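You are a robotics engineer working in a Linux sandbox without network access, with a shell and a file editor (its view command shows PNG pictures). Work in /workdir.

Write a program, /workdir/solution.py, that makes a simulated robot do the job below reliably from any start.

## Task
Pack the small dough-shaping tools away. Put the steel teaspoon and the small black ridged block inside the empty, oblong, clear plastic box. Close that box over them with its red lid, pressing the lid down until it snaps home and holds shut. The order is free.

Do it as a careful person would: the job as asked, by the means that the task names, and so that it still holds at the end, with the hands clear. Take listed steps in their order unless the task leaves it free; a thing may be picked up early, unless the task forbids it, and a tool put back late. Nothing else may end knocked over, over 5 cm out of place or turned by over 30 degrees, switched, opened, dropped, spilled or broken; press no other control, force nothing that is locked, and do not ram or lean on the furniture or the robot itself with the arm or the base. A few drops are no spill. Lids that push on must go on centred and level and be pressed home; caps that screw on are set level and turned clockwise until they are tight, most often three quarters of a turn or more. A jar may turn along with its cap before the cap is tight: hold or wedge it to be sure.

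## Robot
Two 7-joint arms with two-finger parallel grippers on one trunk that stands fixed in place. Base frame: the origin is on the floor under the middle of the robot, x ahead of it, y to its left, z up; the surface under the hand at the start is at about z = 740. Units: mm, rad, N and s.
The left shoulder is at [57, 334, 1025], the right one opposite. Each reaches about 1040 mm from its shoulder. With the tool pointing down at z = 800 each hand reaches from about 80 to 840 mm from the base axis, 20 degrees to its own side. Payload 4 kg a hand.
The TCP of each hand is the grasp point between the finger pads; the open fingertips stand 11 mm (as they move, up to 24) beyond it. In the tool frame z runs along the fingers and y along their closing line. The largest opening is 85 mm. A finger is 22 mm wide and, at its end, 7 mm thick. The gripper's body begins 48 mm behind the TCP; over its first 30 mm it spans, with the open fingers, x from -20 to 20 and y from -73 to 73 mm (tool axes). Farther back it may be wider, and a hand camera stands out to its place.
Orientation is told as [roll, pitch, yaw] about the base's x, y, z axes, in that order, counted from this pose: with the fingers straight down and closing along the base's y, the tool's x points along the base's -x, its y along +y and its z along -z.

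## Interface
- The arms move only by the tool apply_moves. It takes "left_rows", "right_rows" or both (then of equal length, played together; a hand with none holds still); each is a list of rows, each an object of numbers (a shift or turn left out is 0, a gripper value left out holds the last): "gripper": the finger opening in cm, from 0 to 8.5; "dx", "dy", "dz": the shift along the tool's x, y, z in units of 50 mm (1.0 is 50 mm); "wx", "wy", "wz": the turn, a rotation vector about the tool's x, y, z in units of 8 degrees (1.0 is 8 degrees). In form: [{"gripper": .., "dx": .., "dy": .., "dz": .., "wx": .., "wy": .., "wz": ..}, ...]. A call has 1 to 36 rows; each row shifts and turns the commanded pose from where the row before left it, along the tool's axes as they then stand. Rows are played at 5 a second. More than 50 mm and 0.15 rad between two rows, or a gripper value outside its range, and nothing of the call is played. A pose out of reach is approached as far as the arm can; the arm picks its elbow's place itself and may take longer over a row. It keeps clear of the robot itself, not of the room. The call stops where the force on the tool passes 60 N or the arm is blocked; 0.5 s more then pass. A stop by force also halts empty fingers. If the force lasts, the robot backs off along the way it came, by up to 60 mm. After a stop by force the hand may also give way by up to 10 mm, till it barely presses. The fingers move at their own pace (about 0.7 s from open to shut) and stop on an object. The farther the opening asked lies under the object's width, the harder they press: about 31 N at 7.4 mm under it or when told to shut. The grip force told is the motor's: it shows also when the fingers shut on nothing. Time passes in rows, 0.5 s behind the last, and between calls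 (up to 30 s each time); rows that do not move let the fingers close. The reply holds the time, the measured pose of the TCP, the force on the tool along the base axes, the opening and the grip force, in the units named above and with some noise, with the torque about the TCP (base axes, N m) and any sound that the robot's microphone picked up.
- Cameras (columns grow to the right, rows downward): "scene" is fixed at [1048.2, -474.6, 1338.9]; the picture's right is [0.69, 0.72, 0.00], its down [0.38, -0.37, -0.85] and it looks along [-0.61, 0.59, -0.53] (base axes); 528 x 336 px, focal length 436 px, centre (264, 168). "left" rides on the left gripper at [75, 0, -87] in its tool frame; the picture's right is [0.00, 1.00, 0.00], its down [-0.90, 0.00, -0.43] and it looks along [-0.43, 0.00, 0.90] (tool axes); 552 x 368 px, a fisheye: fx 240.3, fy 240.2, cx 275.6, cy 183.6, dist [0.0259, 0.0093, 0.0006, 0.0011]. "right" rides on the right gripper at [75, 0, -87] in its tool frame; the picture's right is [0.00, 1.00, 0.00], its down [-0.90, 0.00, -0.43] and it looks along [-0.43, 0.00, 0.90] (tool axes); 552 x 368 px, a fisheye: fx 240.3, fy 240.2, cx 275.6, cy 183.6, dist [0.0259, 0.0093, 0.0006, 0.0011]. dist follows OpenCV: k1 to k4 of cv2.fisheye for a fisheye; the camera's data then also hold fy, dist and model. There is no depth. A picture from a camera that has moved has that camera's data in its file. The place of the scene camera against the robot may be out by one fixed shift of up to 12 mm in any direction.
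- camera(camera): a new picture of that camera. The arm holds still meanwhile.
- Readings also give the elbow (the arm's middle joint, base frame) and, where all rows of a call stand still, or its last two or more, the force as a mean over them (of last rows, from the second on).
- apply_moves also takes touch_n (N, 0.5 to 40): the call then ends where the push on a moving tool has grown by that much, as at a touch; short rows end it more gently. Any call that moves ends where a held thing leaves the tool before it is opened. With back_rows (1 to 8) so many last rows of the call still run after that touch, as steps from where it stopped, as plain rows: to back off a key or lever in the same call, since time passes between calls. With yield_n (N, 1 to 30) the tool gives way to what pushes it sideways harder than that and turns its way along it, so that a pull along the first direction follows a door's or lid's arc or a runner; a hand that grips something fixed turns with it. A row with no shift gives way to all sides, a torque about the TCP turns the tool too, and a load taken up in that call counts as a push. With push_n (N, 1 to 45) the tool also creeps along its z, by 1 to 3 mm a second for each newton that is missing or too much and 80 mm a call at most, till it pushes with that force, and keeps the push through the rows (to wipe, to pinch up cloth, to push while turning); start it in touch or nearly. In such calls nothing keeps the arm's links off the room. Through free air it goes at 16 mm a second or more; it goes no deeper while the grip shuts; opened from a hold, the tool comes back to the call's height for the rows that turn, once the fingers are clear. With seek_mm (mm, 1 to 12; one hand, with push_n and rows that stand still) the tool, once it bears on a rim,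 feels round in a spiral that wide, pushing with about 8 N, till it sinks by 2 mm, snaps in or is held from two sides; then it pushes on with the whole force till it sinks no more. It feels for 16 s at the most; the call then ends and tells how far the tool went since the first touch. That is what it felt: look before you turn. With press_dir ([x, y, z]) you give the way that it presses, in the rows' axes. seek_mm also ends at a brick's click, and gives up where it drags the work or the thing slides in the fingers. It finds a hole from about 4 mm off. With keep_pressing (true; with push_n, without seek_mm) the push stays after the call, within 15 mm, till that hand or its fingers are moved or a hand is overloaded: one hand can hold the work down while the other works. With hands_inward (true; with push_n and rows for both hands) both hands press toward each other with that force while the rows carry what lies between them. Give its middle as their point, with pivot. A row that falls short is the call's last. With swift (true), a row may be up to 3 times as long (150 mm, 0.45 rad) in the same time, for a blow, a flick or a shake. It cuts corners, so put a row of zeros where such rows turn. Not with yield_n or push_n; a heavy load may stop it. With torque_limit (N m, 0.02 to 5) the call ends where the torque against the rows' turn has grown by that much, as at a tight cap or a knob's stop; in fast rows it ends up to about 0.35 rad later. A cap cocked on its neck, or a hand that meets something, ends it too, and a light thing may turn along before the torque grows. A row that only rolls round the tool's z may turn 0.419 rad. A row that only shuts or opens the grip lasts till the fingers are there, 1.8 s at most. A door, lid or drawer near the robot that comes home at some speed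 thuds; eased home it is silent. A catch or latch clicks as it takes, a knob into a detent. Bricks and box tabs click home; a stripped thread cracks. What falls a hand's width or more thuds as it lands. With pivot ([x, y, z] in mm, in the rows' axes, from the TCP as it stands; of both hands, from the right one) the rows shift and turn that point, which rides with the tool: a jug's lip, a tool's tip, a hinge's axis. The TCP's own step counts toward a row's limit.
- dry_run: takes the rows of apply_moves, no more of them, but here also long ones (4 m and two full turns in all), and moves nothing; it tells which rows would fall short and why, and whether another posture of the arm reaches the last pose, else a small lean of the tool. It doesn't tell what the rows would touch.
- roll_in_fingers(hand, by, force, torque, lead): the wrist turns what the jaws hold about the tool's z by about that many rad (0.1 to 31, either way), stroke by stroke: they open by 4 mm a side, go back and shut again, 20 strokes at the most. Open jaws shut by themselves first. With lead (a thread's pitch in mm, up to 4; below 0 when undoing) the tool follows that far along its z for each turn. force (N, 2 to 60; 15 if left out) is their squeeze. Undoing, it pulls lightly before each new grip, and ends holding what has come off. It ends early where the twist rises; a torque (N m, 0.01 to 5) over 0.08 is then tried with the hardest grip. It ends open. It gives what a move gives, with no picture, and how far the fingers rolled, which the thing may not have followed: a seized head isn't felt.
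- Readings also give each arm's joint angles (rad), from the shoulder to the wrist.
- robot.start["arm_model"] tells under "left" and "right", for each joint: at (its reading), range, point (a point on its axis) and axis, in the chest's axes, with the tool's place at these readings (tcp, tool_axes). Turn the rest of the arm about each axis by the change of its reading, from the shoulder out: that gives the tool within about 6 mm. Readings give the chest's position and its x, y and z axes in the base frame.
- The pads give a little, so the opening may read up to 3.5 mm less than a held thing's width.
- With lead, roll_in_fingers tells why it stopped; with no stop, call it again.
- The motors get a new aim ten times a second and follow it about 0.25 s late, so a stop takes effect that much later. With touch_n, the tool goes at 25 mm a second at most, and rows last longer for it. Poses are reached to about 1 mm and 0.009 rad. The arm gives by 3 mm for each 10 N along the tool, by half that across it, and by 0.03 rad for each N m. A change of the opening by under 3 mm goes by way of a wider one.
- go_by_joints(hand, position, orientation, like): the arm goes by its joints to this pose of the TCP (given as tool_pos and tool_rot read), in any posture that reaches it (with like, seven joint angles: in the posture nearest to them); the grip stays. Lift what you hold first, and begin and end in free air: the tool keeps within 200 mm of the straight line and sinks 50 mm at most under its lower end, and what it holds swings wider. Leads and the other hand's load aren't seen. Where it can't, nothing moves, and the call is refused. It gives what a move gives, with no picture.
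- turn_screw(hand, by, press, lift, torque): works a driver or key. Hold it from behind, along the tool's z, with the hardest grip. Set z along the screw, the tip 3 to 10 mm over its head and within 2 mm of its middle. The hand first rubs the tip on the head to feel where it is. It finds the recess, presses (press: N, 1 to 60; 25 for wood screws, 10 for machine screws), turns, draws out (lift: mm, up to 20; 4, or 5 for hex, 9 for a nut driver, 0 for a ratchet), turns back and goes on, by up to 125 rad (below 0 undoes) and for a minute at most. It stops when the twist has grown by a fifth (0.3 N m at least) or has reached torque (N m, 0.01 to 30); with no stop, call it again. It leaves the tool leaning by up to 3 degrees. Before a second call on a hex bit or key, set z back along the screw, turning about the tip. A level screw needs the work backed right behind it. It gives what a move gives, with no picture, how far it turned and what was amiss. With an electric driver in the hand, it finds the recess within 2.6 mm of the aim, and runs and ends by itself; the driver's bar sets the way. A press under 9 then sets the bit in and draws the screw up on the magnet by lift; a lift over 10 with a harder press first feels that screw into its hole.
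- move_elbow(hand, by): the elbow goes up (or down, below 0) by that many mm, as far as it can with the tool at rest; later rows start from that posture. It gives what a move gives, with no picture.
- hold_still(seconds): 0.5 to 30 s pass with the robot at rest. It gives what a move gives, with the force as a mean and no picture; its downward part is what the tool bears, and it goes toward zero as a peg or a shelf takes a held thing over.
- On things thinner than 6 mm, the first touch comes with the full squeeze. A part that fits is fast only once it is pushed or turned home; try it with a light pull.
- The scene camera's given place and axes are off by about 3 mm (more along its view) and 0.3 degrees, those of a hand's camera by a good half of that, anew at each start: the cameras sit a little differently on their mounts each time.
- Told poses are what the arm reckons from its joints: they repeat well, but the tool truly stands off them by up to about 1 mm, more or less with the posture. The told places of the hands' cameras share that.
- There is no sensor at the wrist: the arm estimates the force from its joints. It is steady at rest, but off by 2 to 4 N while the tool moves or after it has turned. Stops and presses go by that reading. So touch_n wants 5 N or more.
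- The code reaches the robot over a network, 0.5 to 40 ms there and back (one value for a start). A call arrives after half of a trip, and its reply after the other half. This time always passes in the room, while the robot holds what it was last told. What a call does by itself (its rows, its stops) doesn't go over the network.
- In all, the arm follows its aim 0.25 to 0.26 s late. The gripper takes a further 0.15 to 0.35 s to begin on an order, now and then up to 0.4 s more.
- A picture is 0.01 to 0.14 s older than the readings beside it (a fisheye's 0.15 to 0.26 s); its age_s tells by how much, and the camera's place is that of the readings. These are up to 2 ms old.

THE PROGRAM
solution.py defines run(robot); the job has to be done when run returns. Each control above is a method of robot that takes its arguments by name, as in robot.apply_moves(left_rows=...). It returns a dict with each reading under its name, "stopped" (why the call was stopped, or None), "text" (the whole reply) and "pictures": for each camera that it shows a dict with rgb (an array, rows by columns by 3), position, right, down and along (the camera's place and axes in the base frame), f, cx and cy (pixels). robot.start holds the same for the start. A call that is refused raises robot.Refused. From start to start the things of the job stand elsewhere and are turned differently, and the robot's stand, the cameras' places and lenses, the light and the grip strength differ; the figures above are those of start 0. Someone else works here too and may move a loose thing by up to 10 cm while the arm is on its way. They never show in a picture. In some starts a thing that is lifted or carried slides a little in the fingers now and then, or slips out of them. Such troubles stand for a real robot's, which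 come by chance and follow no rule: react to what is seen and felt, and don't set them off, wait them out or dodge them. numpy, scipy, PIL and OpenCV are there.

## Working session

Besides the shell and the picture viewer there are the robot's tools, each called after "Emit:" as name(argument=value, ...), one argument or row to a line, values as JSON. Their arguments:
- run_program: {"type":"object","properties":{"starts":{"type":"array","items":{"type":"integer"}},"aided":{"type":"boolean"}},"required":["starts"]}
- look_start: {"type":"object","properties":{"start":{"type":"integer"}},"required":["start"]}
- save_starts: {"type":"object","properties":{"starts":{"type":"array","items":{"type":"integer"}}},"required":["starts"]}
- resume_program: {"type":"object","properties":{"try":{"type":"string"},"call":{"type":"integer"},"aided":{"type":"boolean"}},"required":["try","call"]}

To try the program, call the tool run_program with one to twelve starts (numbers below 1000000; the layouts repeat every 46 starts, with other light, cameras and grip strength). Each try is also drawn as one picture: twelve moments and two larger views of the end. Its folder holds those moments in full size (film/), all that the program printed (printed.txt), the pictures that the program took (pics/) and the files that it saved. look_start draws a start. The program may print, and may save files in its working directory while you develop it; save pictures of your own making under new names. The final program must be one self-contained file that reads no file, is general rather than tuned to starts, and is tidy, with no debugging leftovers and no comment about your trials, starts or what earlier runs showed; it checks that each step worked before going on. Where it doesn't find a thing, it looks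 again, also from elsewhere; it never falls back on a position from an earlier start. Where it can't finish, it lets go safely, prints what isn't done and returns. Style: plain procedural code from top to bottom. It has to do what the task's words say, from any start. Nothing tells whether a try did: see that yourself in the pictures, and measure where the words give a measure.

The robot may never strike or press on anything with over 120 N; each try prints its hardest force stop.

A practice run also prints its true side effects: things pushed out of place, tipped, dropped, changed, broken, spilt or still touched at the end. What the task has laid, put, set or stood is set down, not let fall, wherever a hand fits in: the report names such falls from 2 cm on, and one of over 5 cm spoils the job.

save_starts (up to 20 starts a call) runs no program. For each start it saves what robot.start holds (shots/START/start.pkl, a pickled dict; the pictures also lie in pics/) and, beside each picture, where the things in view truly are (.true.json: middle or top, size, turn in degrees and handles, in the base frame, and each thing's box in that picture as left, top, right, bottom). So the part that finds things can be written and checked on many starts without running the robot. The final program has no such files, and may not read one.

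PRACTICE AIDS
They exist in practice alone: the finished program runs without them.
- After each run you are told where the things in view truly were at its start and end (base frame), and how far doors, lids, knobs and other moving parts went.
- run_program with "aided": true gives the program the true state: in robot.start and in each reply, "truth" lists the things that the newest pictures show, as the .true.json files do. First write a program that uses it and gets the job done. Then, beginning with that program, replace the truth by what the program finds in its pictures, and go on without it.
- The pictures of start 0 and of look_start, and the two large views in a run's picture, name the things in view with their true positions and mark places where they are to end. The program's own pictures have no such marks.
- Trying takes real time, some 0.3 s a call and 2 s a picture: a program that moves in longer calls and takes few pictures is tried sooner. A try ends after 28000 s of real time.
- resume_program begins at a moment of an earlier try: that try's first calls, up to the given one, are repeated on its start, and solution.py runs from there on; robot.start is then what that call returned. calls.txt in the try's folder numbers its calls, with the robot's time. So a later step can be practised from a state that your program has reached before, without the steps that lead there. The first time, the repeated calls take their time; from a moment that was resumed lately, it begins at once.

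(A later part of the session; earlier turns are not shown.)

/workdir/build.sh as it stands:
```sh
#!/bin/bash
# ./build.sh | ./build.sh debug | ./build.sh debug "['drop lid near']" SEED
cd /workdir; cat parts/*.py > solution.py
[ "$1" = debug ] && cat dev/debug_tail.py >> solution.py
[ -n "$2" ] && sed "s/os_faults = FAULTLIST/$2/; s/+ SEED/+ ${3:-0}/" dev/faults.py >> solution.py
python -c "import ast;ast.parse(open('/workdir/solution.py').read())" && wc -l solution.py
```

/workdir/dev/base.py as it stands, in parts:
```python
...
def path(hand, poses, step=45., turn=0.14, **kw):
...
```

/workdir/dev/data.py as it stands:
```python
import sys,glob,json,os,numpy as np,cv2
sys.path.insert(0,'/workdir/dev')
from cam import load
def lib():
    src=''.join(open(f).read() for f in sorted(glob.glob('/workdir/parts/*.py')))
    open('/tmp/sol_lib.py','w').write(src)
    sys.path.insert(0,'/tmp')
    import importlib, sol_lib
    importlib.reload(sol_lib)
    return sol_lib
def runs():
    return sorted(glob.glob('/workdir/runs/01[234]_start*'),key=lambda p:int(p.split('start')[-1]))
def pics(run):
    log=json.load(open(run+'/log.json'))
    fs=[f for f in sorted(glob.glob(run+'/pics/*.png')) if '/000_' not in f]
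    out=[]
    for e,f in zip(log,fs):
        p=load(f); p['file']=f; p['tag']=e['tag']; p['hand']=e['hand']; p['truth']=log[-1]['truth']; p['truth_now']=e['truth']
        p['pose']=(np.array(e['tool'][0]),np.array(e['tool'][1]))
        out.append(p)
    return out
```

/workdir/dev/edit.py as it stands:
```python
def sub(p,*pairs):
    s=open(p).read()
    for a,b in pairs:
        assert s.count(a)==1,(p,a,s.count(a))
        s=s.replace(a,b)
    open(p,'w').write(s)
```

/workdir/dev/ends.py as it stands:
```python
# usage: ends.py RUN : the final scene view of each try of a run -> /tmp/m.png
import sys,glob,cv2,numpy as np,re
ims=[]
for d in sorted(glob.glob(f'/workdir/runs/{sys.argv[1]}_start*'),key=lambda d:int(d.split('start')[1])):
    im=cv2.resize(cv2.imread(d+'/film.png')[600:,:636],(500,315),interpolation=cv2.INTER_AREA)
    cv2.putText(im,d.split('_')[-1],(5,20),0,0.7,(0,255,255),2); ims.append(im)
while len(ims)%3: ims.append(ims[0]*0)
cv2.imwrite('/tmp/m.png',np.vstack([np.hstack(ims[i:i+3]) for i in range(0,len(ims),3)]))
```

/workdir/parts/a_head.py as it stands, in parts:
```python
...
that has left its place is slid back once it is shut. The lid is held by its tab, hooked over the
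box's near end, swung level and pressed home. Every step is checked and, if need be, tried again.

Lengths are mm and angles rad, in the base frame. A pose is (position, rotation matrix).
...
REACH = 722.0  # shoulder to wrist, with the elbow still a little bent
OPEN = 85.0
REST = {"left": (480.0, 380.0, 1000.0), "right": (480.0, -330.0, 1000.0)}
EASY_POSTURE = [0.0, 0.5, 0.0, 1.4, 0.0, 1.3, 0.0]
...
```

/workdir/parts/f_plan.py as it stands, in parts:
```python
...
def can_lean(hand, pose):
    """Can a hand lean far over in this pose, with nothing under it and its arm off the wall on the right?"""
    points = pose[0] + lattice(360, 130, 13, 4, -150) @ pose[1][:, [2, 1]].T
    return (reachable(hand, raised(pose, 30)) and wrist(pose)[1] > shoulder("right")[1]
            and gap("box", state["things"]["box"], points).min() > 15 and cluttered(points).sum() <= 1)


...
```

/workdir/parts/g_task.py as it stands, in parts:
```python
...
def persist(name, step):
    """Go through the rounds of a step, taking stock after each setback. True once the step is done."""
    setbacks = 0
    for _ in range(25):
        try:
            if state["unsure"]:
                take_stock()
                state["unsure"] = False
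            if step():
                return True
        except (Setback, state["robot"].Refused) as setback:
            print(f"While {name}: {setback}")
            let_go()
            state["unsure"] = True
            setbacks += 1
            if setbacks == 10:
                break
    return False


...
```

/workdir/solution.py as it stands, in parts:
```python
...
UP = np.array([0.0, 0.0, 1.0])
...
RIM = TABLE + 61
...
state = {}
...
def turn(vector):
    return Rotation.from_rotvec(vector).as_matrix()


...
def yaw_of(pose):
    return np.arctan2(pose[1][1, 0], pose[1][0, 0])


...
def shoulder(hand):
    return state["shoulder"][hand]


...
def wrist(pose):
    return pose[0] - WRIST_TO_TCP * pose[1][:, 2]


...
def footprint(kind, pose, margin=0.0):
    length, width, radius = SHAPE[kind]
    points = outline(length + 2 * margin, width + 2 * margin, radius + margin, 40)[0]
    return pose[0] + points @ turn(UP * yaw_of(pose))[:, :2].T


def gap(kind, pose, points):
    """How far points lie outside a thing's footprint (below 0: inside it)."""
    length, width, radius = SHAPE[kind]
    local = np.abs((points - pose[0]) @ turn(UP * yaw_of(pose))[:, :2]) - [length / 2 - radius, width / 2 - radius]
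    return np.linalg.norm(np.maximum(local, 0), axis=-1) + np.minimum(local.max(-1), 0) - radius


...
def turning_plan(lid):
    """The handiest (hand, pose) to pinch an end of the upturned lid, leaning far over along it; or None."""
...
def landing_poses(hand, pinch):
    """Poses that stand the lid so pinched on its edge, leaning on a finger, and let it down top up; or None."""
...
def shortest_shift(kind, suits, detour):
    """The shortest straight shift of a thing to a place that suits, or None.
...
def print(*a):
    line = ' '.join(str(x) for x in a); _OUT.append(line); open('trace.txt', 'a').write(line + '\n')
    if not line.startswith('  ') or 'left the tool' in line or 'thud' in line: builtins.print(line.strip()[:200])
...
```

View /tmp/m.png

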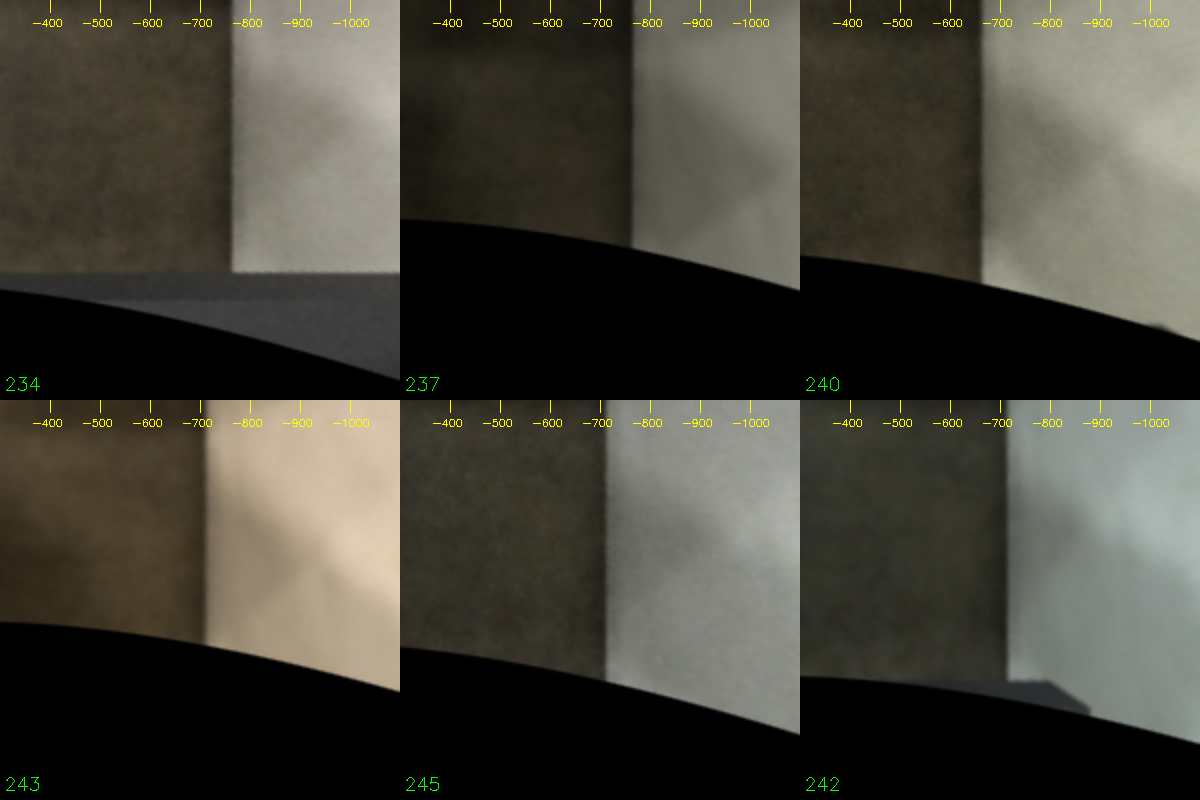

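```bash
cd /workdir && cat > /tmp/e.py <<'E'
import sys; sys.path.insert(0,'dev')
from edit import sub
sub('parts/a_head.py',
('''OPEN = 85.0
''','''LEAST_WRIST_Y = -260.0  # of a hand that leans far over, as its elbow swings out towards the wall
OPEN = 85.0
'''),
('''box's near end, swung level and pressed home. Every step is checked and, if need be, tried again.
''','''box's near end, swung level and pressed home. Every step is checked and, if need be, tried again;
a thing that falls is looked for and taken anew, and a lid that lands upturned is first turned over.
'''))
sub('parts/f_plan.py',('wrist(pose)[1] > shoulder("right")[1]','wrist(pose)[1] > LEAST_WRIST_Y'))
E
python /tmp/e.py && ./build.sh && awk 'length>120' solution.py; python -m pyflakes solution.py 2>&1 | head; diff solution_final_070.py solution.py | grep '^[<>]' | cut -c1-130
```

```text
1574 solution.py
python3.13: No module named pyflakes
< box's near end, swung level and pressed home. Every step is checked and, if need be, tried again.
> box's near end, swung level and pressed home. Every step is checked and, if need be, tried again;
> a thing that falls is looked for and taken anew, and a lid that lands upturned is first turned over.
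> LEAST_WRIST_Y = -260.0  # of a hand that leans far over, as its elbow swings out towards the wall
<     """Draw a hand back, and out of the shoulder's reversed posture, which shortens its reach."""
<     pose = np.array(REST[hand]), tool_axes(0.0)
<     go_over(hand, pose, TRAVEL_Z, 40.0)
<     state["busy"].discard(hand)
<     if reading(hand, "joint angles")[1] < 0:
>     """Draw a hand back, and out of a posture that cramps it, such as the shoulder's reversed one."""
>     try:
>         go_over(hand, (np.array(REST[hand]), tool_axes(0.0)), TRAVEL_Z, 40.0)
>         cramped = reading(hand, "joint angles")[1] < 0
>     except Setback as setback:
>         if "out of reach" not in str(setback):
>             raise
>         rise(hand)
>         cramped = True
>     if cramped:
>     state["busy"].discard(hand)
<     go_over(hand, goal, height, step)
>     try:
>         go_over(hand, goal, height, step)
>     except Setback as setback:
>         if "out of reach" in str(setback) and not state["held"]:
>             rest(hand)
>         raise
>     shift, spin = compose(inverse(goal), measured(hand))
>     if np.linalg.norm(shift) > 5 or Rotation.from_matrix(spin).magnitude() > 0.025:
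>         # Rows count from the commanded pose, which a sudden stop may leave off the one read at the time.
>         play(hand, [{}, {}])
>         state["aim"][hand] = measured(hand)
>         move(hand, [goal], step)
> def cluttered(points):
>     """Which points lie on something other than the bare table and the things of the job."""
>     taken = on_table(points, -10.0) & ~seen_bare(points)
>     for name, pose in state["things"].items():
>         taken &= gap(name, pose, points) > 25
>     return taken
> 
> 
<     taken = on_table(points, -10.0) & ~seen_bare(points)
<     for name, pose in state["things"].items():
<         taken &= gap(name, pose, points) > 25
<     return room & (taken.sum(-1) <= 2)
>     return room & (cluttered(points).sum(-1) <= 2)
< def pressing_plan(kind, shift):
<     """The most upright (hand, pose, opening) to press on a thing and slide it that far, or None.
> def can_lean(hand, pose):
>     """Can a hand lean far over in this pose, with nothing under it and its arm off the wall on the right?"""
>     points = pose[0] + lattice(360, 130, 13, 4, -150) @ pose[1][:, [2, 1]].T
>     return (reachable(hand, raised(pose, 30)) and wrist(pose)[1] > LEAST_WRIST_Y
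>             and gap("box", state["things"]["box"], points).min() > 15 and cluttered(points).sum() <= 1)
> 
> 
> def turning_plan(lid):
>     """The handiest (hand, pose) to pinch an end of the upturned lid, leaning far over along it; or None."""
>     ends = [(lid[0] + x * heading(yaw_of(lid)), turn(UP * (yaw_of(lid) + np.pi / 2))) for x in (84, -84)]
>     poses = [pinch_pose("box", end, 1.05, flip, TABLE + 5) for end in ends for flip in (0, 1)]
>     hand = "left" if lid[0][1] > 150 else "right"
>     plans = [(hand, pose) for pose in poses if can_lean(hand, pose)]
>     return min(plans, key=lambda plan: abs(wrist_roll(*plan)), default=None)
> 
> 
> def suits_turning(lid):
>     """Could the upturned lid be pinched if it lay there, give or take a little?"""
>     return all(turning_plan((lid[0] + 15 * heading(angle), lid[1])) for angle in (0.0, 2.1, -2.1))
> 
> 
> def landing_poses(hand, pinch):
>     """Poses that stand the lid so pinched on its edge, leaning on a finger, and let it down top up; or None."""
>     lid, box = state["things"]["lid"], state["things"]["box"]
>     aside = (lid[0] - pinch[0]) @ pinch[1][:, 1]
>     offsets = sorted(lattice(600, 600, 21, 21), key=np.linalg.norm)
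>     for offset, yaw in itertools.product(offsets, (np.pi - 0.7, np.pi - 0.35)):
>         middle, axes = lid[0] + [*offset, 0], turn(UP * yaw)
>         poses = [pinch_pose("box", (middle + axes @ [back, aside, 0], axes), -lean, 0, TABLE + height)
>                  for back, lean, height in ((-25, 1.05, 31), (50, 0.8, 6), (80, 0.8, 6))]
>         edge = footprint("lid", (middle, turn(UP * (yaw + np.pi / 2))), 40.0)
>         if (on_table(edge).all() and not cluttered(edge).any() and gap("box", box, edge).min() > 30
>                 and all(can_lean(hand, pose) for pose in poses)):
>             return poses
>     return None
<     A block that has not followed the fingertips, as with its ridges down, is raked from behind instead.
<     """
<     centre, axes = state["things"][kind]
<     trailing = -shift / max(np.linalg.norm(shift), 1.0)
<     point, opening = {"block": (centre + 6 * UP, 0.0), "spoon": (centre + 46 * axes[:, 0] - 4 * UP, 0.0),
<                       "lid": (centre + 5.5 * UP + 18 * trailing * lid_is_on(), 40.0 * shift.any())}[kind]
<     if kind in state["to rake"]:
<         point, opening = centre - 7 * UP + trailing * (np.abs(trailing @ axes) @ [30, 14, 0] + 14), 20.0
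> 
> def fingertip_plan(kind, point, opening, shift):
>     """The most upright (hand, pose, opening) to set the fingertips on a point at a thing and shift them, or None."""
> def pressing_plan(kind, shift):
>     """The fingertips' plan to press on a thing and slide it that far, or None.
> 
>     A block that has not followed the fingertips, as with its ridges down, is raked from behind instead.
>     """
>     centre, axes = state["things"][kind]
>     trailing = -shift / max(np.linalg.norm(shift), 1.0)
>     point, opening = {"block": (centre + 6 * UP, 0.0), "spoon": (centre + 46 * axes[:, 0] - 4 * UP, 0.0),
>                       "lid": (centre + 5.5 * UP + 18 * trailing * lid_is_on(), 40.0 * shift.any())}[kind]
>     if kind == "lid" and state["lid lies"] == "upturned":
>         point = centre - 8 * UP
>     if kind in state["to rake"]:
>         point, opening = centre - 7 * UP + trailing * (np.abs(trailing @ axes) @ [30, 14, 0] + 14), 20.0
>     return fingertip_plan(kind, point, opening, shift)
> 
> 
> def swinging_plan():
>     """The fingertips' plan, and their push on an end of the lid, to turn a tab that faces away sideways; or None."""
>     lid = state["things"]["lid"]
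>     yaw = yaw_of(lid)
>     if np.cos(yaw) > -0.8:
>         return None
>     for sense, end in itertools.product(np.copysign(1, -np.sin(yaw)) * np.array([1, -1]), (-1, 1)):
>         push = sense * end * heading(yaw + np.pi / 2)
>         point = lid[0] + 55 * end * heading(yaw) - 72 * push - 8 * UP
>         plan = fingertip_plan("lid", point, 0.0, 90 * push)
>         if plan and has_room("lid", np.outer([35, 70], push)).all() and not cluttered(point[None] - 15 * push).any():
>             return plan, 90 * push
>     return None
> 
> 
<     """The most upright (hand, pose) to pinch a wall of the box and carry it that far, or None."""
<     spots = [(x, y, 0.0) for x in (0, 35, -35) for y in (41, -41)]
>     """The most upright (hand, pose) to pinch a wall of the box where it is straight and carry it that far, or None."""
>     spots = [(x, y, 0.0) for x in (0, 25, -25, 48, -48) for y in (41, -41)]
<         pose = pinch_pose("box", wall, sign * pitch, flip, RIM - min(26, 35 - 15 * pitch))
>         position, axes = pinch_pose("box", wall, sign * pitch, flip, RIM)
>         pose = position + axes[:, 2] * min(26 / np.cos(pitch), 32), axes
< def touch(kind, shift):
<     """Set the fingertips on a thing. Returns the hand, and its pose there."""
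<     plan = pressing_plan(kind, shift)
> def poise(kind, plan):
>     """Bring the fingertips over their planned place at a thing. Returns the hand, and its pose for that place."""
>     return hand, pose
> 
> 
> def touch(kind, shift):
>     """Set the fingertips on a thing. Returns the hand, and its pose there."""
>     hand, pose = poise(kind, pressing_plan(kind, shift))
>     if "lid home" in state:
>         state["lid lies"] = "unknown"
> def feel_lid():
>     """Find out which way up a lid lies that may have fallen: the fingertips sink into an upturned one."""
>     hand, pose = poise("lid", pressing_plan("lid", np.zeros(3)))
>     height = touch_down(hand, pose, 20, 9)
>     rise(hand)
>     if look_closely(hand, "lid"):
>         state["lid lies"] = "upturned" if height is None or height < -8 else "top up"
> 
> 
> def turn_lid_over():
>     """Pinch an end of the upturned lid, swing it past upright, stand it on its edge and let it down."""
>     plan = turning_plan(state["things"]["lid"])
>     if plan is None:
>         shift = shortest_shift("lid", suits_turning, True)
>         if shift is None:
>             raise Setback("no hand can turn the lid over")
>         shift_thing("lid", shift)
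>         return
>     hand, pose = plan
>     landing = landing_poses(hand, pose)
>     if landing is None:
>         raise Setback("there is no room to turn the lid over")
>     travel(hand, within_reach(hand, raised(pose, 80)))
>     set_opening(hand, GRIP["box"][0])
>     if (touch_down(hand, pose, 30) or 0) > 5:
>         raise Setback("the fingers landed on the lid")
>     grip(hand, "lid", pose)
>     rise(hand)
>     if reading(hand, "grip_width") < 0.5:
>         raise Setback("the lid is not in the grip")
>     travel(hand, within_reach(hand, raised(landing[0], 80)), height=880.0, step=25.0)
>     move(hand, landing[:1], step=10.0)
>     release()
>     move(hand, landing[1:], step=6.0)
>     rise(hand)
>     state["lid lies"] = "unknown"
>     look_closely(hand, "lid")
> 
> 
> def swing_lid(plan, push):
>     """Push an end of the lid aside, since no wrist gets round to a tab that faces away from the robot."""
>     hand, pose = poise("lid", plan)
>     if (touch_down(hand, pose, 30) or 0) > 3:
>         raise Setback("the fingers landed on the lid")
>     move(hand, [(state["aim"][hand][0] + push * share, pose[1]) for share in (1.0, 0.85)], step=6.0)
>     rise(hand)
>     look_closely(hand, "lid")
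> 
> 
<         if able and not lid_leans():
>         if lid_leans():
>             rearrange(["lid"])
>         elif state["lid lies"] == "unknown" and pressing_plan("lid", np.zeros(3)):
>             feel_lid()
>         elif state["lid lies"] == "upturned":
>             turn_lid_over()
>         elif able:
>         elif swinging_plan():
>             swing_lid(*swinging_plan())
<                   "packed": [], "held": None, "snapped": False, "doubted": [],
>                   "packed": [], "held": None, "snapped": False, "lid lies": "top up", "doubted": [],
```

```bash
cd /workdir && sed -i 's/for _ in range(25):/for _ in range(35):/' parts/g_task.py && ./build.sh && cat > /tmp/t.py <<'E'
import sys,time; sys.path.insert(0,'/workdir')
import numpy as np, solution as S
from solution import *
rng=np.random.default_rng(0); out={}
state.update({'shoulder':{'left':np.array([57,334,1025.]),'right':np.array([57,-334,1025.])},'to rake':set(),'lid lies':'upturned'})
worst=0
for i in range(70):
    edge=rng.choice([502,552,602]); S.near_edge=lambda: edge
    S.seen_bare=lambda p: p[...,0]<edge+430
    box=np.array([edge+rng.uniform(90,220),rng.uniform(-80,200),RIM]),turn(UP*rng.uniform(0,3.14))
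    lid=np.array([edge+rng.uniform(70,340),rng.uniform(-350,350),753.]),turn(UP*rng.uniform(0,6.28))
    state['things']={'box':box,'lid':lid}
    if gap('box',box,footprint('lid',lid)).min()<10: continue
    t=time.time(); r='direct'
    for k in range(3):
        plan=turning_plan(state['things']['lid'])
        if plan: break
        s=shortest_shift('lid',suits_turning,True); r='drag%d'%(k+1)
        if s is None: r='NONE'; break
        state['things']['lid']=state['things']['lid'][0]+s,lid[1]
    if plan and landing_poses(*plan) is None: r='NOLAND'
    if not plan and r!='NONE': r='MANY'
    worst=max(worst,time.time()-t); out[r]=out.get(r,0)+1
    if r.isupper(): print(r,edge,box[0].round(),lid[0].round(),round(np.degrees(yaw_of(lid))),round(gap('box',box,footprint('lid',lid)).min()))
print(out,'worst %.1f s'%worst)
E
timeout 400 python /tmp/t.py
```

```text
1574 solution.py
{'direct': 33, 'drag1': 12, 'drag2': 1} worst 1.9 s
```

```bash
cd /workdir && cp solution.py solution_final_077.py && rm -rf parts_bak_077 && cp -r parts parts_bak_077
```

```text
(no output)
```

Emit:
run_program(
  starts=[255,259,260,263,264,265,266,267,279,285,286,287],
)

```text
start 255: the program ran to its end; ended at 254 s after 134 calls; force stops 0; side effects: none; picture: runs/077_start255/film.png
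truly, at the start (base frame, mm): teaspoon middle [679.0, 318.0, 747.0], turned -65.0 degrees; food box top [899.0, 42.0, 744.0], turned -9.0 degrees; small ridged block middle [789.0, 342.0, 746.0], turned 123.0 degrees; food box middle [899.0, 42.0, 770.0], turned -9.0 degrees; lid middle [680.0, -170.0, 753.0], turned -90.0 degrees
truly, at the end (base frame, mm): food box middle [891.0, 47.0, 770.0], turned -11.0 degrees

start 259: the program ran to its end; ended at 299 s after 159 calls; force stops 0; side effects: none; picture: runs/077_start259/film.png
truly, at the start (base frame, mm): teaspoon middle [736.0, 141.0, 747.0], turned -51.0 degrees; food box top [866.0, -52.0, 744.0], turned 179.0 degrees; small ridged block middle [849.0, 108.0, 746.0], turned 42.0 degrees; food box middle [866.0, -52.0, 770.0], turned 179.0 degrees
truly, at the end (base frame, mm): teaspoon middle [855.0, -50.0, 751.0], turned -1.0 degrees; food box top [855.0, -51.0, 744.0], turned 179.0 degrees; small ridged block middle [854.0, -64.0, 756.0], turned -14.0 degrees; food box middle [855.0, -51.0, 770.0], turned 179.0 degrees
While putting the spoon and the block in the box: the left hand stopped short: stopped in row 8 (left hand): the held thing left the tool; the commanded pose is now the measured one

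start 260: the program ran to its end; ended at 276 s after 147 calls; force stops 0; side effects: none; picture: runs/077_start260/film.png
truly, at the start (base frame, mm): teaspoon middle [726.0, 267.0, 747.0], turned 105.0 degrees; food box top [756.0, 34.0, 744.0], turned 123.0 degrees; small ridged block middle [891.0, 258.0, 746.0], turned -87.0 degrees; food box middle [756.0, 34.0, 770.0], turned 123.0 degrees
truly, at the end (base frame, mm): teaspoon middle [747.0, 28.0, 751.0], turned 138.0 degrees; food box top [747.0, 27.0, 744.0], turned 134.0 degrees; food box middle [747.0, 27.0, 770.0], turned 134.0 degrees

start 263: the program ran to its end; ended at 255 s after 134 calls; force stops 0; side effects: none; picture: runs/077_start263/film.png
truly, at the start (base frame, mm): teaspoon middle [759.0, 276.0, 747.0], turned 73.0 degrees; food box top [978.0, 70.0, 744.0], turned -42.0 degrees; small ridged block middle [698.0, 366.0, 746.0], turned -88.0 degrees; food box middle [978.0, 70.0, 770.0], turned -42.0 degrees; lid middle [780.0, -170.0, 753.0], turned -90.0 degrees
truly, at the end (base frame, mm): food box middle [970.0, 70.0, 770.0], turned -43.0 degrees

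start 264: the program ran to its end; ended at 266 s after 147 calls; force stops 0; side effects: none; picture: runs/077_start264/film.png
truly, at the start (base frame, mm): teaspoon middle [871.0, 259.0, 747.0], turned -145.0 degrees; food box top [807.0, 56.0, 744.0], turned 59.0 degrees; small ridged block middle [738.0, 395.0, 746.0], turned 164.0 degrees; food box middle [807.0, 56.0, 770.0], turned 59.0 degrees
truly, at the end (base frame, mm): teaspoon middle [797.0, 57.0, 757.0], turned -125.0 degrees; food box top [798.0, 57.0, 744.0], turned 59.0 degrees; food box middle [798.0, 57.0, 770.0], turned 59.0 degrees

start 265: the program ran to its end; ended at 264 s after 142 calls; force stops 0; side effects: none; picture: runs/077_start265/film.png
truly, at the start (base frame, mm): teaspoon middle [730.0, 266.0, 747.0], turned -2.0 degrees; food box top [914.0, 150.0, 744.0], turned 1.0 degrees; small ridged block middle [802.0, 478.0, 746.0], turned 157.0 degrees; food box middle [914.0, 150.0, 770.0], turned 1.0 degrees; lid middle [730.0, -170.0, 753.0], turned -90.0 degrees
truly, at the end (base frame, mm): food box middle [907.0, 147.0, 770.0], turned 2.0 degrees
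While putting the spoon and the block in the box: the left hand stopped short: stopped in row 14 (left hand): the held thing left the tool; the commanded pose is now the measured one

start 266: the program ran to its end; ended at 339 s after 180 calls; force stops 0; side effects: none; picture: runs/077_start266/film.png
truly, at the start (base frame, mm): teaspoon middle [651.0, 337.0, 747.0], turned -17.0 degrees; food box top [865.0, -25.0, 744.0], turned 24.0 degrees; small ridged block middle [766.0, 265.0, 746.0], turned -86.0 degrees; food box middle [865.0, -25.0, 770.0], turned 24.0 degrees
truly, at the end (base frame, mm): teaspoon middle [858.0, -10.0, 759.0], turned 21.0 degrees; food box middle [858.0, -13.0, 770.0], turned 23.0 degrees
While putting the spoon and the block in the box: the fingers landed on the box
While putting the spoon and the block in the box: the spoon is not in the grip, which reads 0.0 mm

start 267: the program ran to its end; ended at 304 s after 162 calls; force stops 0; side effects: none; picture: runs/077_start267/film.png
truly, at the start (base frame, mm): teaspoon middle [758.0, 296.0, 747.0], turned -141.0 degrees; food box top [915.0, -37.0, 744.0], turned -3.0 degrees; small ridged block middle [648.0, 244.0, 746.0], turned -173.0 degrees; food box middle [915.0, -37.0, 770.0], turned -3.0 degrees
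truly, at the end (base frame, mm): food box top [908.0, -30.0, 744.0], turned 0.0 degrees; food box middle [908.0, -30.0, 770.0], turned 0.0 degrees
While putting the spoon and the block in the box: the box is not where it was
While putting the spoon and the block in the box: the left hand stopped short: stopped in row 5 (left hand): the held thing left the tool; the commanded pose is now the measured one

start 279: the program ran to its end; ended at 341 s after 178 calls; force stops 0; side effects: none; picture: runs/077_start279/film.png
truly, at the start (base frame, mm): teaspoon middle [965.0, 156.0, 747.0], turned 156.0 degrees; food box top [803.0, 85.0, 744.0], turned -66.0 degrees; small ridged block middle [929.0, -10.0, 746.0], turned -98.0 degrees; food box middle [803.0, 85.0, 770.0], turned -66.0 degrees
truly, at the end (base frame, mm): teaspoon middle [793.0, 82.0, 751.0], turned 115.0 degrees; food box top [791.0, 81.0, 744.0], turned -67.0 degrees; food box middle [791.0, 81.0, 770.0], turned -67.0 degrees
While putting the spoon and the block in the box: the block is out of sight

start 285: the program ran to its end; ended at 323 s after 167 calls; force stops 0; side effects: none; picture: runs/077_start285/film.png
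truly, at the start (base frame, mm): teaspoon middle [747.0, 172.0, 747.0], turned 57.0 degrees; food box top [891.0, -56.0, 744.0], turned 41.0 degrees; small ridged block middle [936.0, 228.0, 746.0], turned 147.0 degrees; food box middle [891.0, -56.0, 770.0], turned 41.0 degrees
truly, at the end (base frame, mm): food box top [884.0, -53.0, 744.0], turned 42.0 degrees; food box middle [884.0, -53.0, 770.0], turned 42.0 degrees
While putting the spoon and the block in the box: the box is not where it was

start 286: the program ran to its end; ended at 278 s after 144 calls; force stops 0; side effects: none; picture: runs/077_start286/film.png
truly, at the start (base frame, mm): teaspoon middle [669.0, 198.0, 747.0], turned 27.0 degrees; food box top [880.0, 148.0, 744.0], turned 8.0 degrees; small ridged block middle [702.0, 350.0, 746.0], turned -21.0 degrees; food box middle [880.0, 148.0, 770.0], turned 8.0 degrees; lid middle [730.0, -170.0, 753.0], turned -90.0 degrees
truly, at the end (base frame, mm): food box middle [873.0, 138.0, 770.0], turned 7.0 degrees
While putting the spoon and the block in the box: the spoon is not in the grip, which reads 6.7 mm

start 287: the program ran to its end; ended at 255 s after 133 calls; force stops 0; side effects: none; picture: runs/077_start287/film.png
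truly, at the start (base frame, mm): teaspoon middle [765.0, 337.0, 747.0], turned 102.0 degrees; food box top [721.0, -46.0, 744.0], turned -68.0 degrees; small ridged block middle [864.0, 223.0, 746.0], turned -116.0 degrees; food box middle [721.0, -46.0, 770.0], turned -68.0 degrees
truly, at the end (base frame, mm): teaspoon middle [715.0, -40.0, 757.0], turned 112.0 degrees; food box top [715.0, -39.0, 744.0], turned -68.0 degrees; small ridged block middle [725.0, -42.0, 750.0], turned -69.0 degrees; food box middle [715.0, -39.0, 770.0], turned -68.0 degrees; lid middle [716.0, -39.0, 801.0], turned 112.0 degrees
```

```bash
cd /workdir && cmp solution.py solution_final_077.py && python dev/ends.py 077 && python dev/inside.py 077; ls runs/077_start287/film | tail -4; tail -12 runs/077_start287/calls.txt; cat runs/077_start287/printed.txt
```

```text
08_163s.png
09_196s.png
10_220s.png
11_255s.png
122 239.7 s apply_moves
123 240.5 s apply_moves
124 242.7 s apply_moves
125 243.7 s apply_moves
126 245.6 s apply_moves
127 247.1 s apply_moves
128 248.4 s apply_moves
129 249.9 s apply_moves
130 250.0 s camera
131 251.5 s apply_moves
132 251.5 s camera
133 254.6 s apply_moves
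```

View /tmp/m.png

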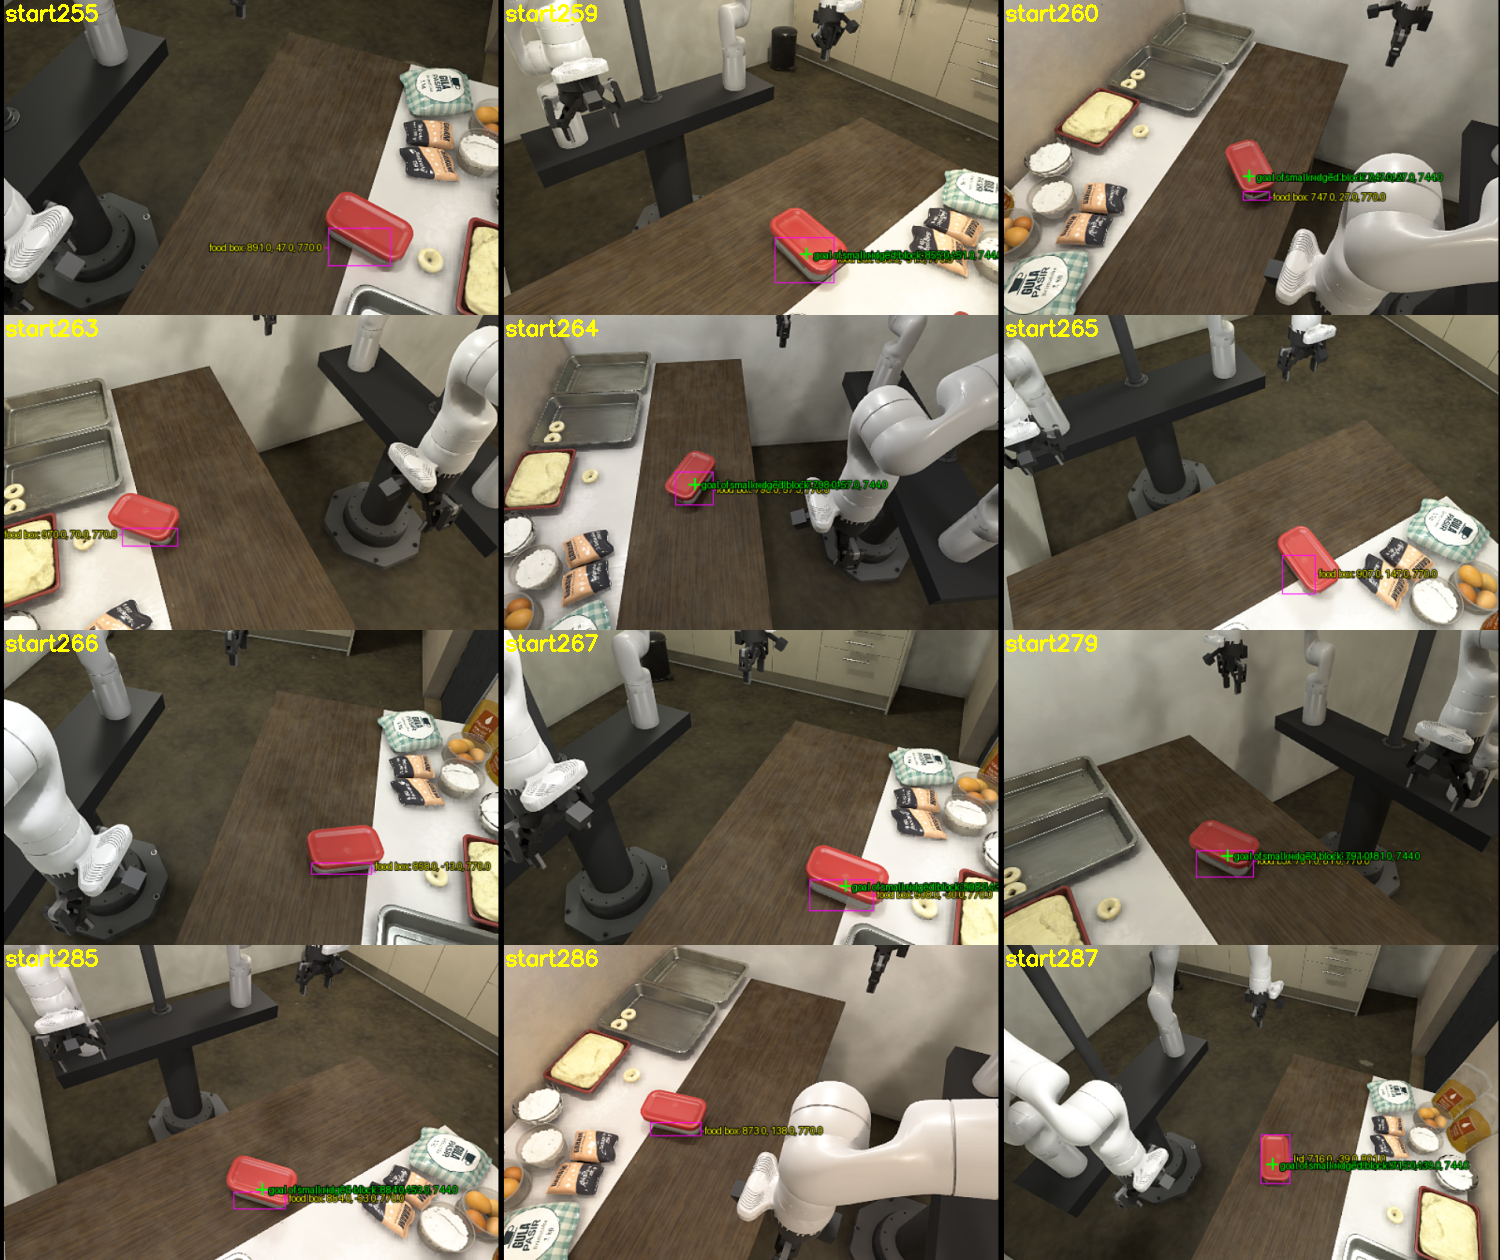

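View /tmp/m2.png

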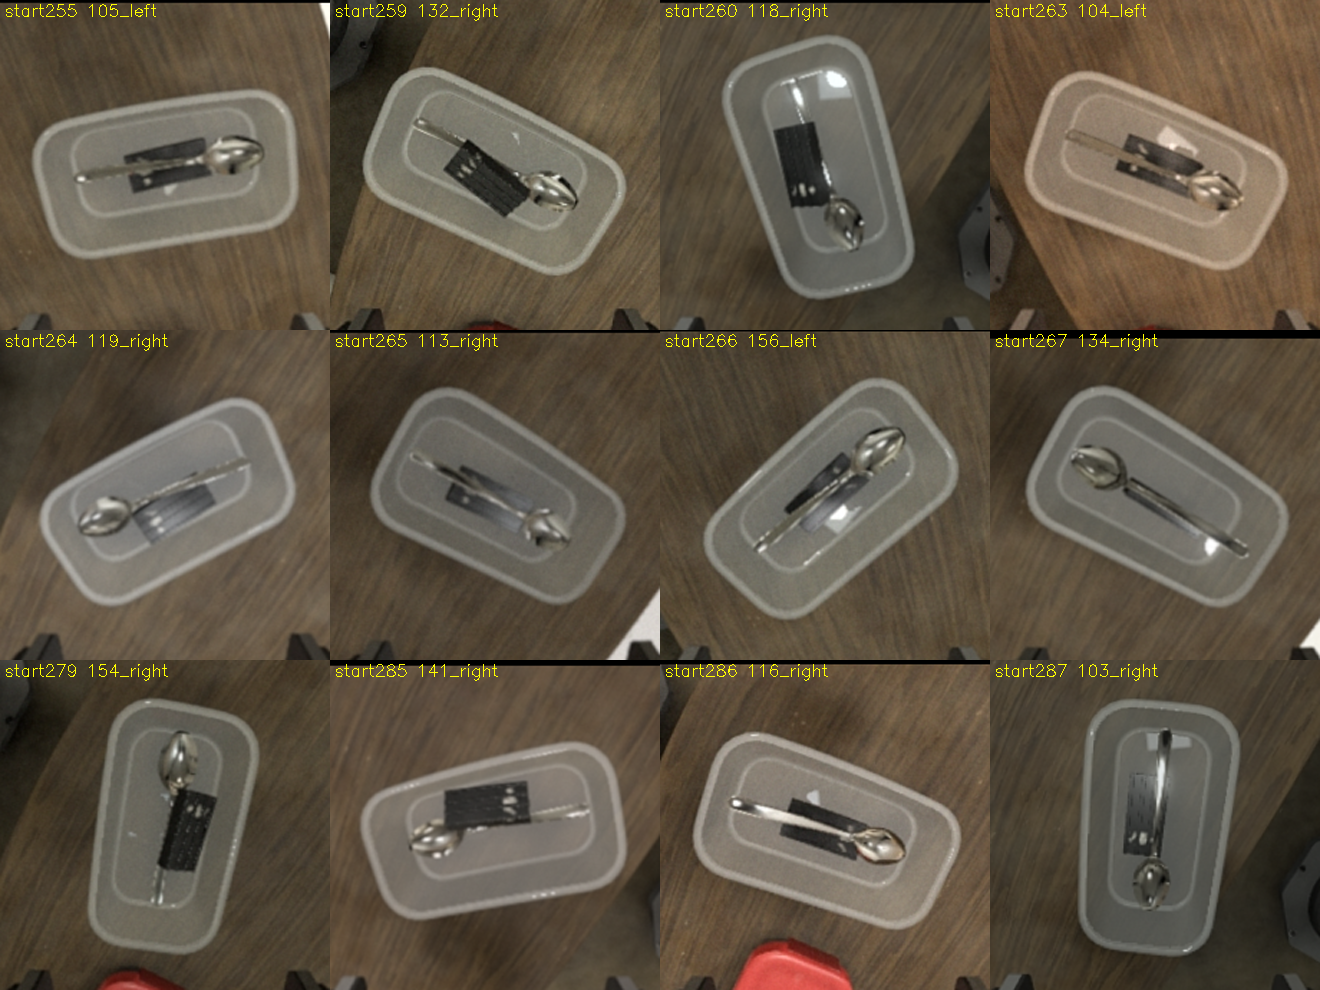

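```bash
cd /workdir; cmp solution.py solution_final_077.py && echo same; ls runs/077_start267; ls runs/077_start267/pics | grep png | tr '\n' ' '; cat runs/077_start267/printed.txt; cat dev/inside.py
```

```text
same
calls.txt
film
film.png
pics
printed.txt
solution.py
000_left.png 000_right.png 000_scene.png 005_right.png 007_right.png 010_right.png 014_left.png 017_left.png 020_left.png 024_right.png 030_right.png 035_right.png 038_right.png 042_left.png 044_left.png 047_left.png 053_left.png 062_left.png 064_left.png 078_right.png 082_left.png 085_left.png 087_left.png 089_left.png 099_left.png 108_left.png 110_left.png 119_left.png 128_left.png 132_right.png 134_right.png 137_right.png 139_right.png 149_right.png 152_right.png 155_right.png 167_left.png 178_left.png 190_right.png 192_right.png While putting the spoon and the block in the box: the box is not where it was
While putting the spoon and the block in the box: the left hand stopped short: stopped in row 5 (left hand): the held thing left the tool; the commanded pose is now the measured one
# usage: inside.py RUN : the last close view of the open box in each try -> /tmp/m2.png
import sys; sys.path.insert(0,'/workdir/dev')
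from data import *
from multiprocessing import Pool
L=lib()
def one(d):
    L.state.update(tint={},things={})
    fs=[f for f in sorted(glob.glob(d+'/pics/*.png'),key=lambda f:int(os.path.basename(f).split('_')[0])) if '/000_' not in f and 'scene' not in f]
    def prep(f):
        p=load(f); y=np.array(p['right']); dn=np.array(p['down']); al=np.array(p['along'])
        x=-0.9028*dn-0.43*al; z=-0.43*dn+0.9028*al; R=np.c_[x,y,z]
        hand='left' if 'left' in os.path.basename(f) else 'right'
        return L.prepare(hand,p,(np.array(p['position'])-R@L.CAMERA_AT,R),85.0)
    for h in ('left','right'): prep([f for f in fs if h in os.path.basename(f)][0])
    for f in fs[::-1]:
        p=prep(f); s,pose=L.locate('box',p)
        if pose is not None and np.linalg.norm((pose[0]-p['position'])[:2])<110:
            u,v=L.project(p,pose[0]-[0,0,40]).astype(int); h=115
            im=cv2.resize(cv2.copyMakeBorder(p['rgb'][:,:,::-1].copy(),h,h,h,h,0)[v:v+2*h,u:u+2*h],(330,330),interpolation=cv2.INTER_CUBIC)
            cv2.putText(im,d.split('_')[-1]+' '+os.path.basename(f)[:-4],(4,16),0,0.55,(0,255,255),1); return im
    return np.zeros((330,330,3),np.uint8)
ds=sorted(glob.glob(f'/workdir/runs/{sys.argv[1]}_start*'),key=lambda d:int(d.split('start')[1]))
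ims=Pool(4).map(one,ds)
while len(ims)%4: ims.append(ims[0]*0)
cv2.imwrite('/tmp/m2.png',np.vstack([np.hstack(ims[i:i+4]) for i in range(0,len(ims),4)]))
```

```bash
cd /workdir; python - <<'E'
import cv2, numpy as np
n=['082_left','085_left','087_left','089_left','099_left','108_left','110_left','119_left','128_left','132_right','134_right','137_right']
ims=[]
for k in n:
    im=cv2.imread(f'runs/077_start267/pics/{k}.png'); cv2.putText(im,k,(4,18),0,0.6,(0,255,255),2); ims.append(im)
cv2.imwrite('/tmp/a.png',np.vstack([np.hstack(ims[i:i+3]) for i in range(0,12,3)]))
E
```

```text
(no output)
```

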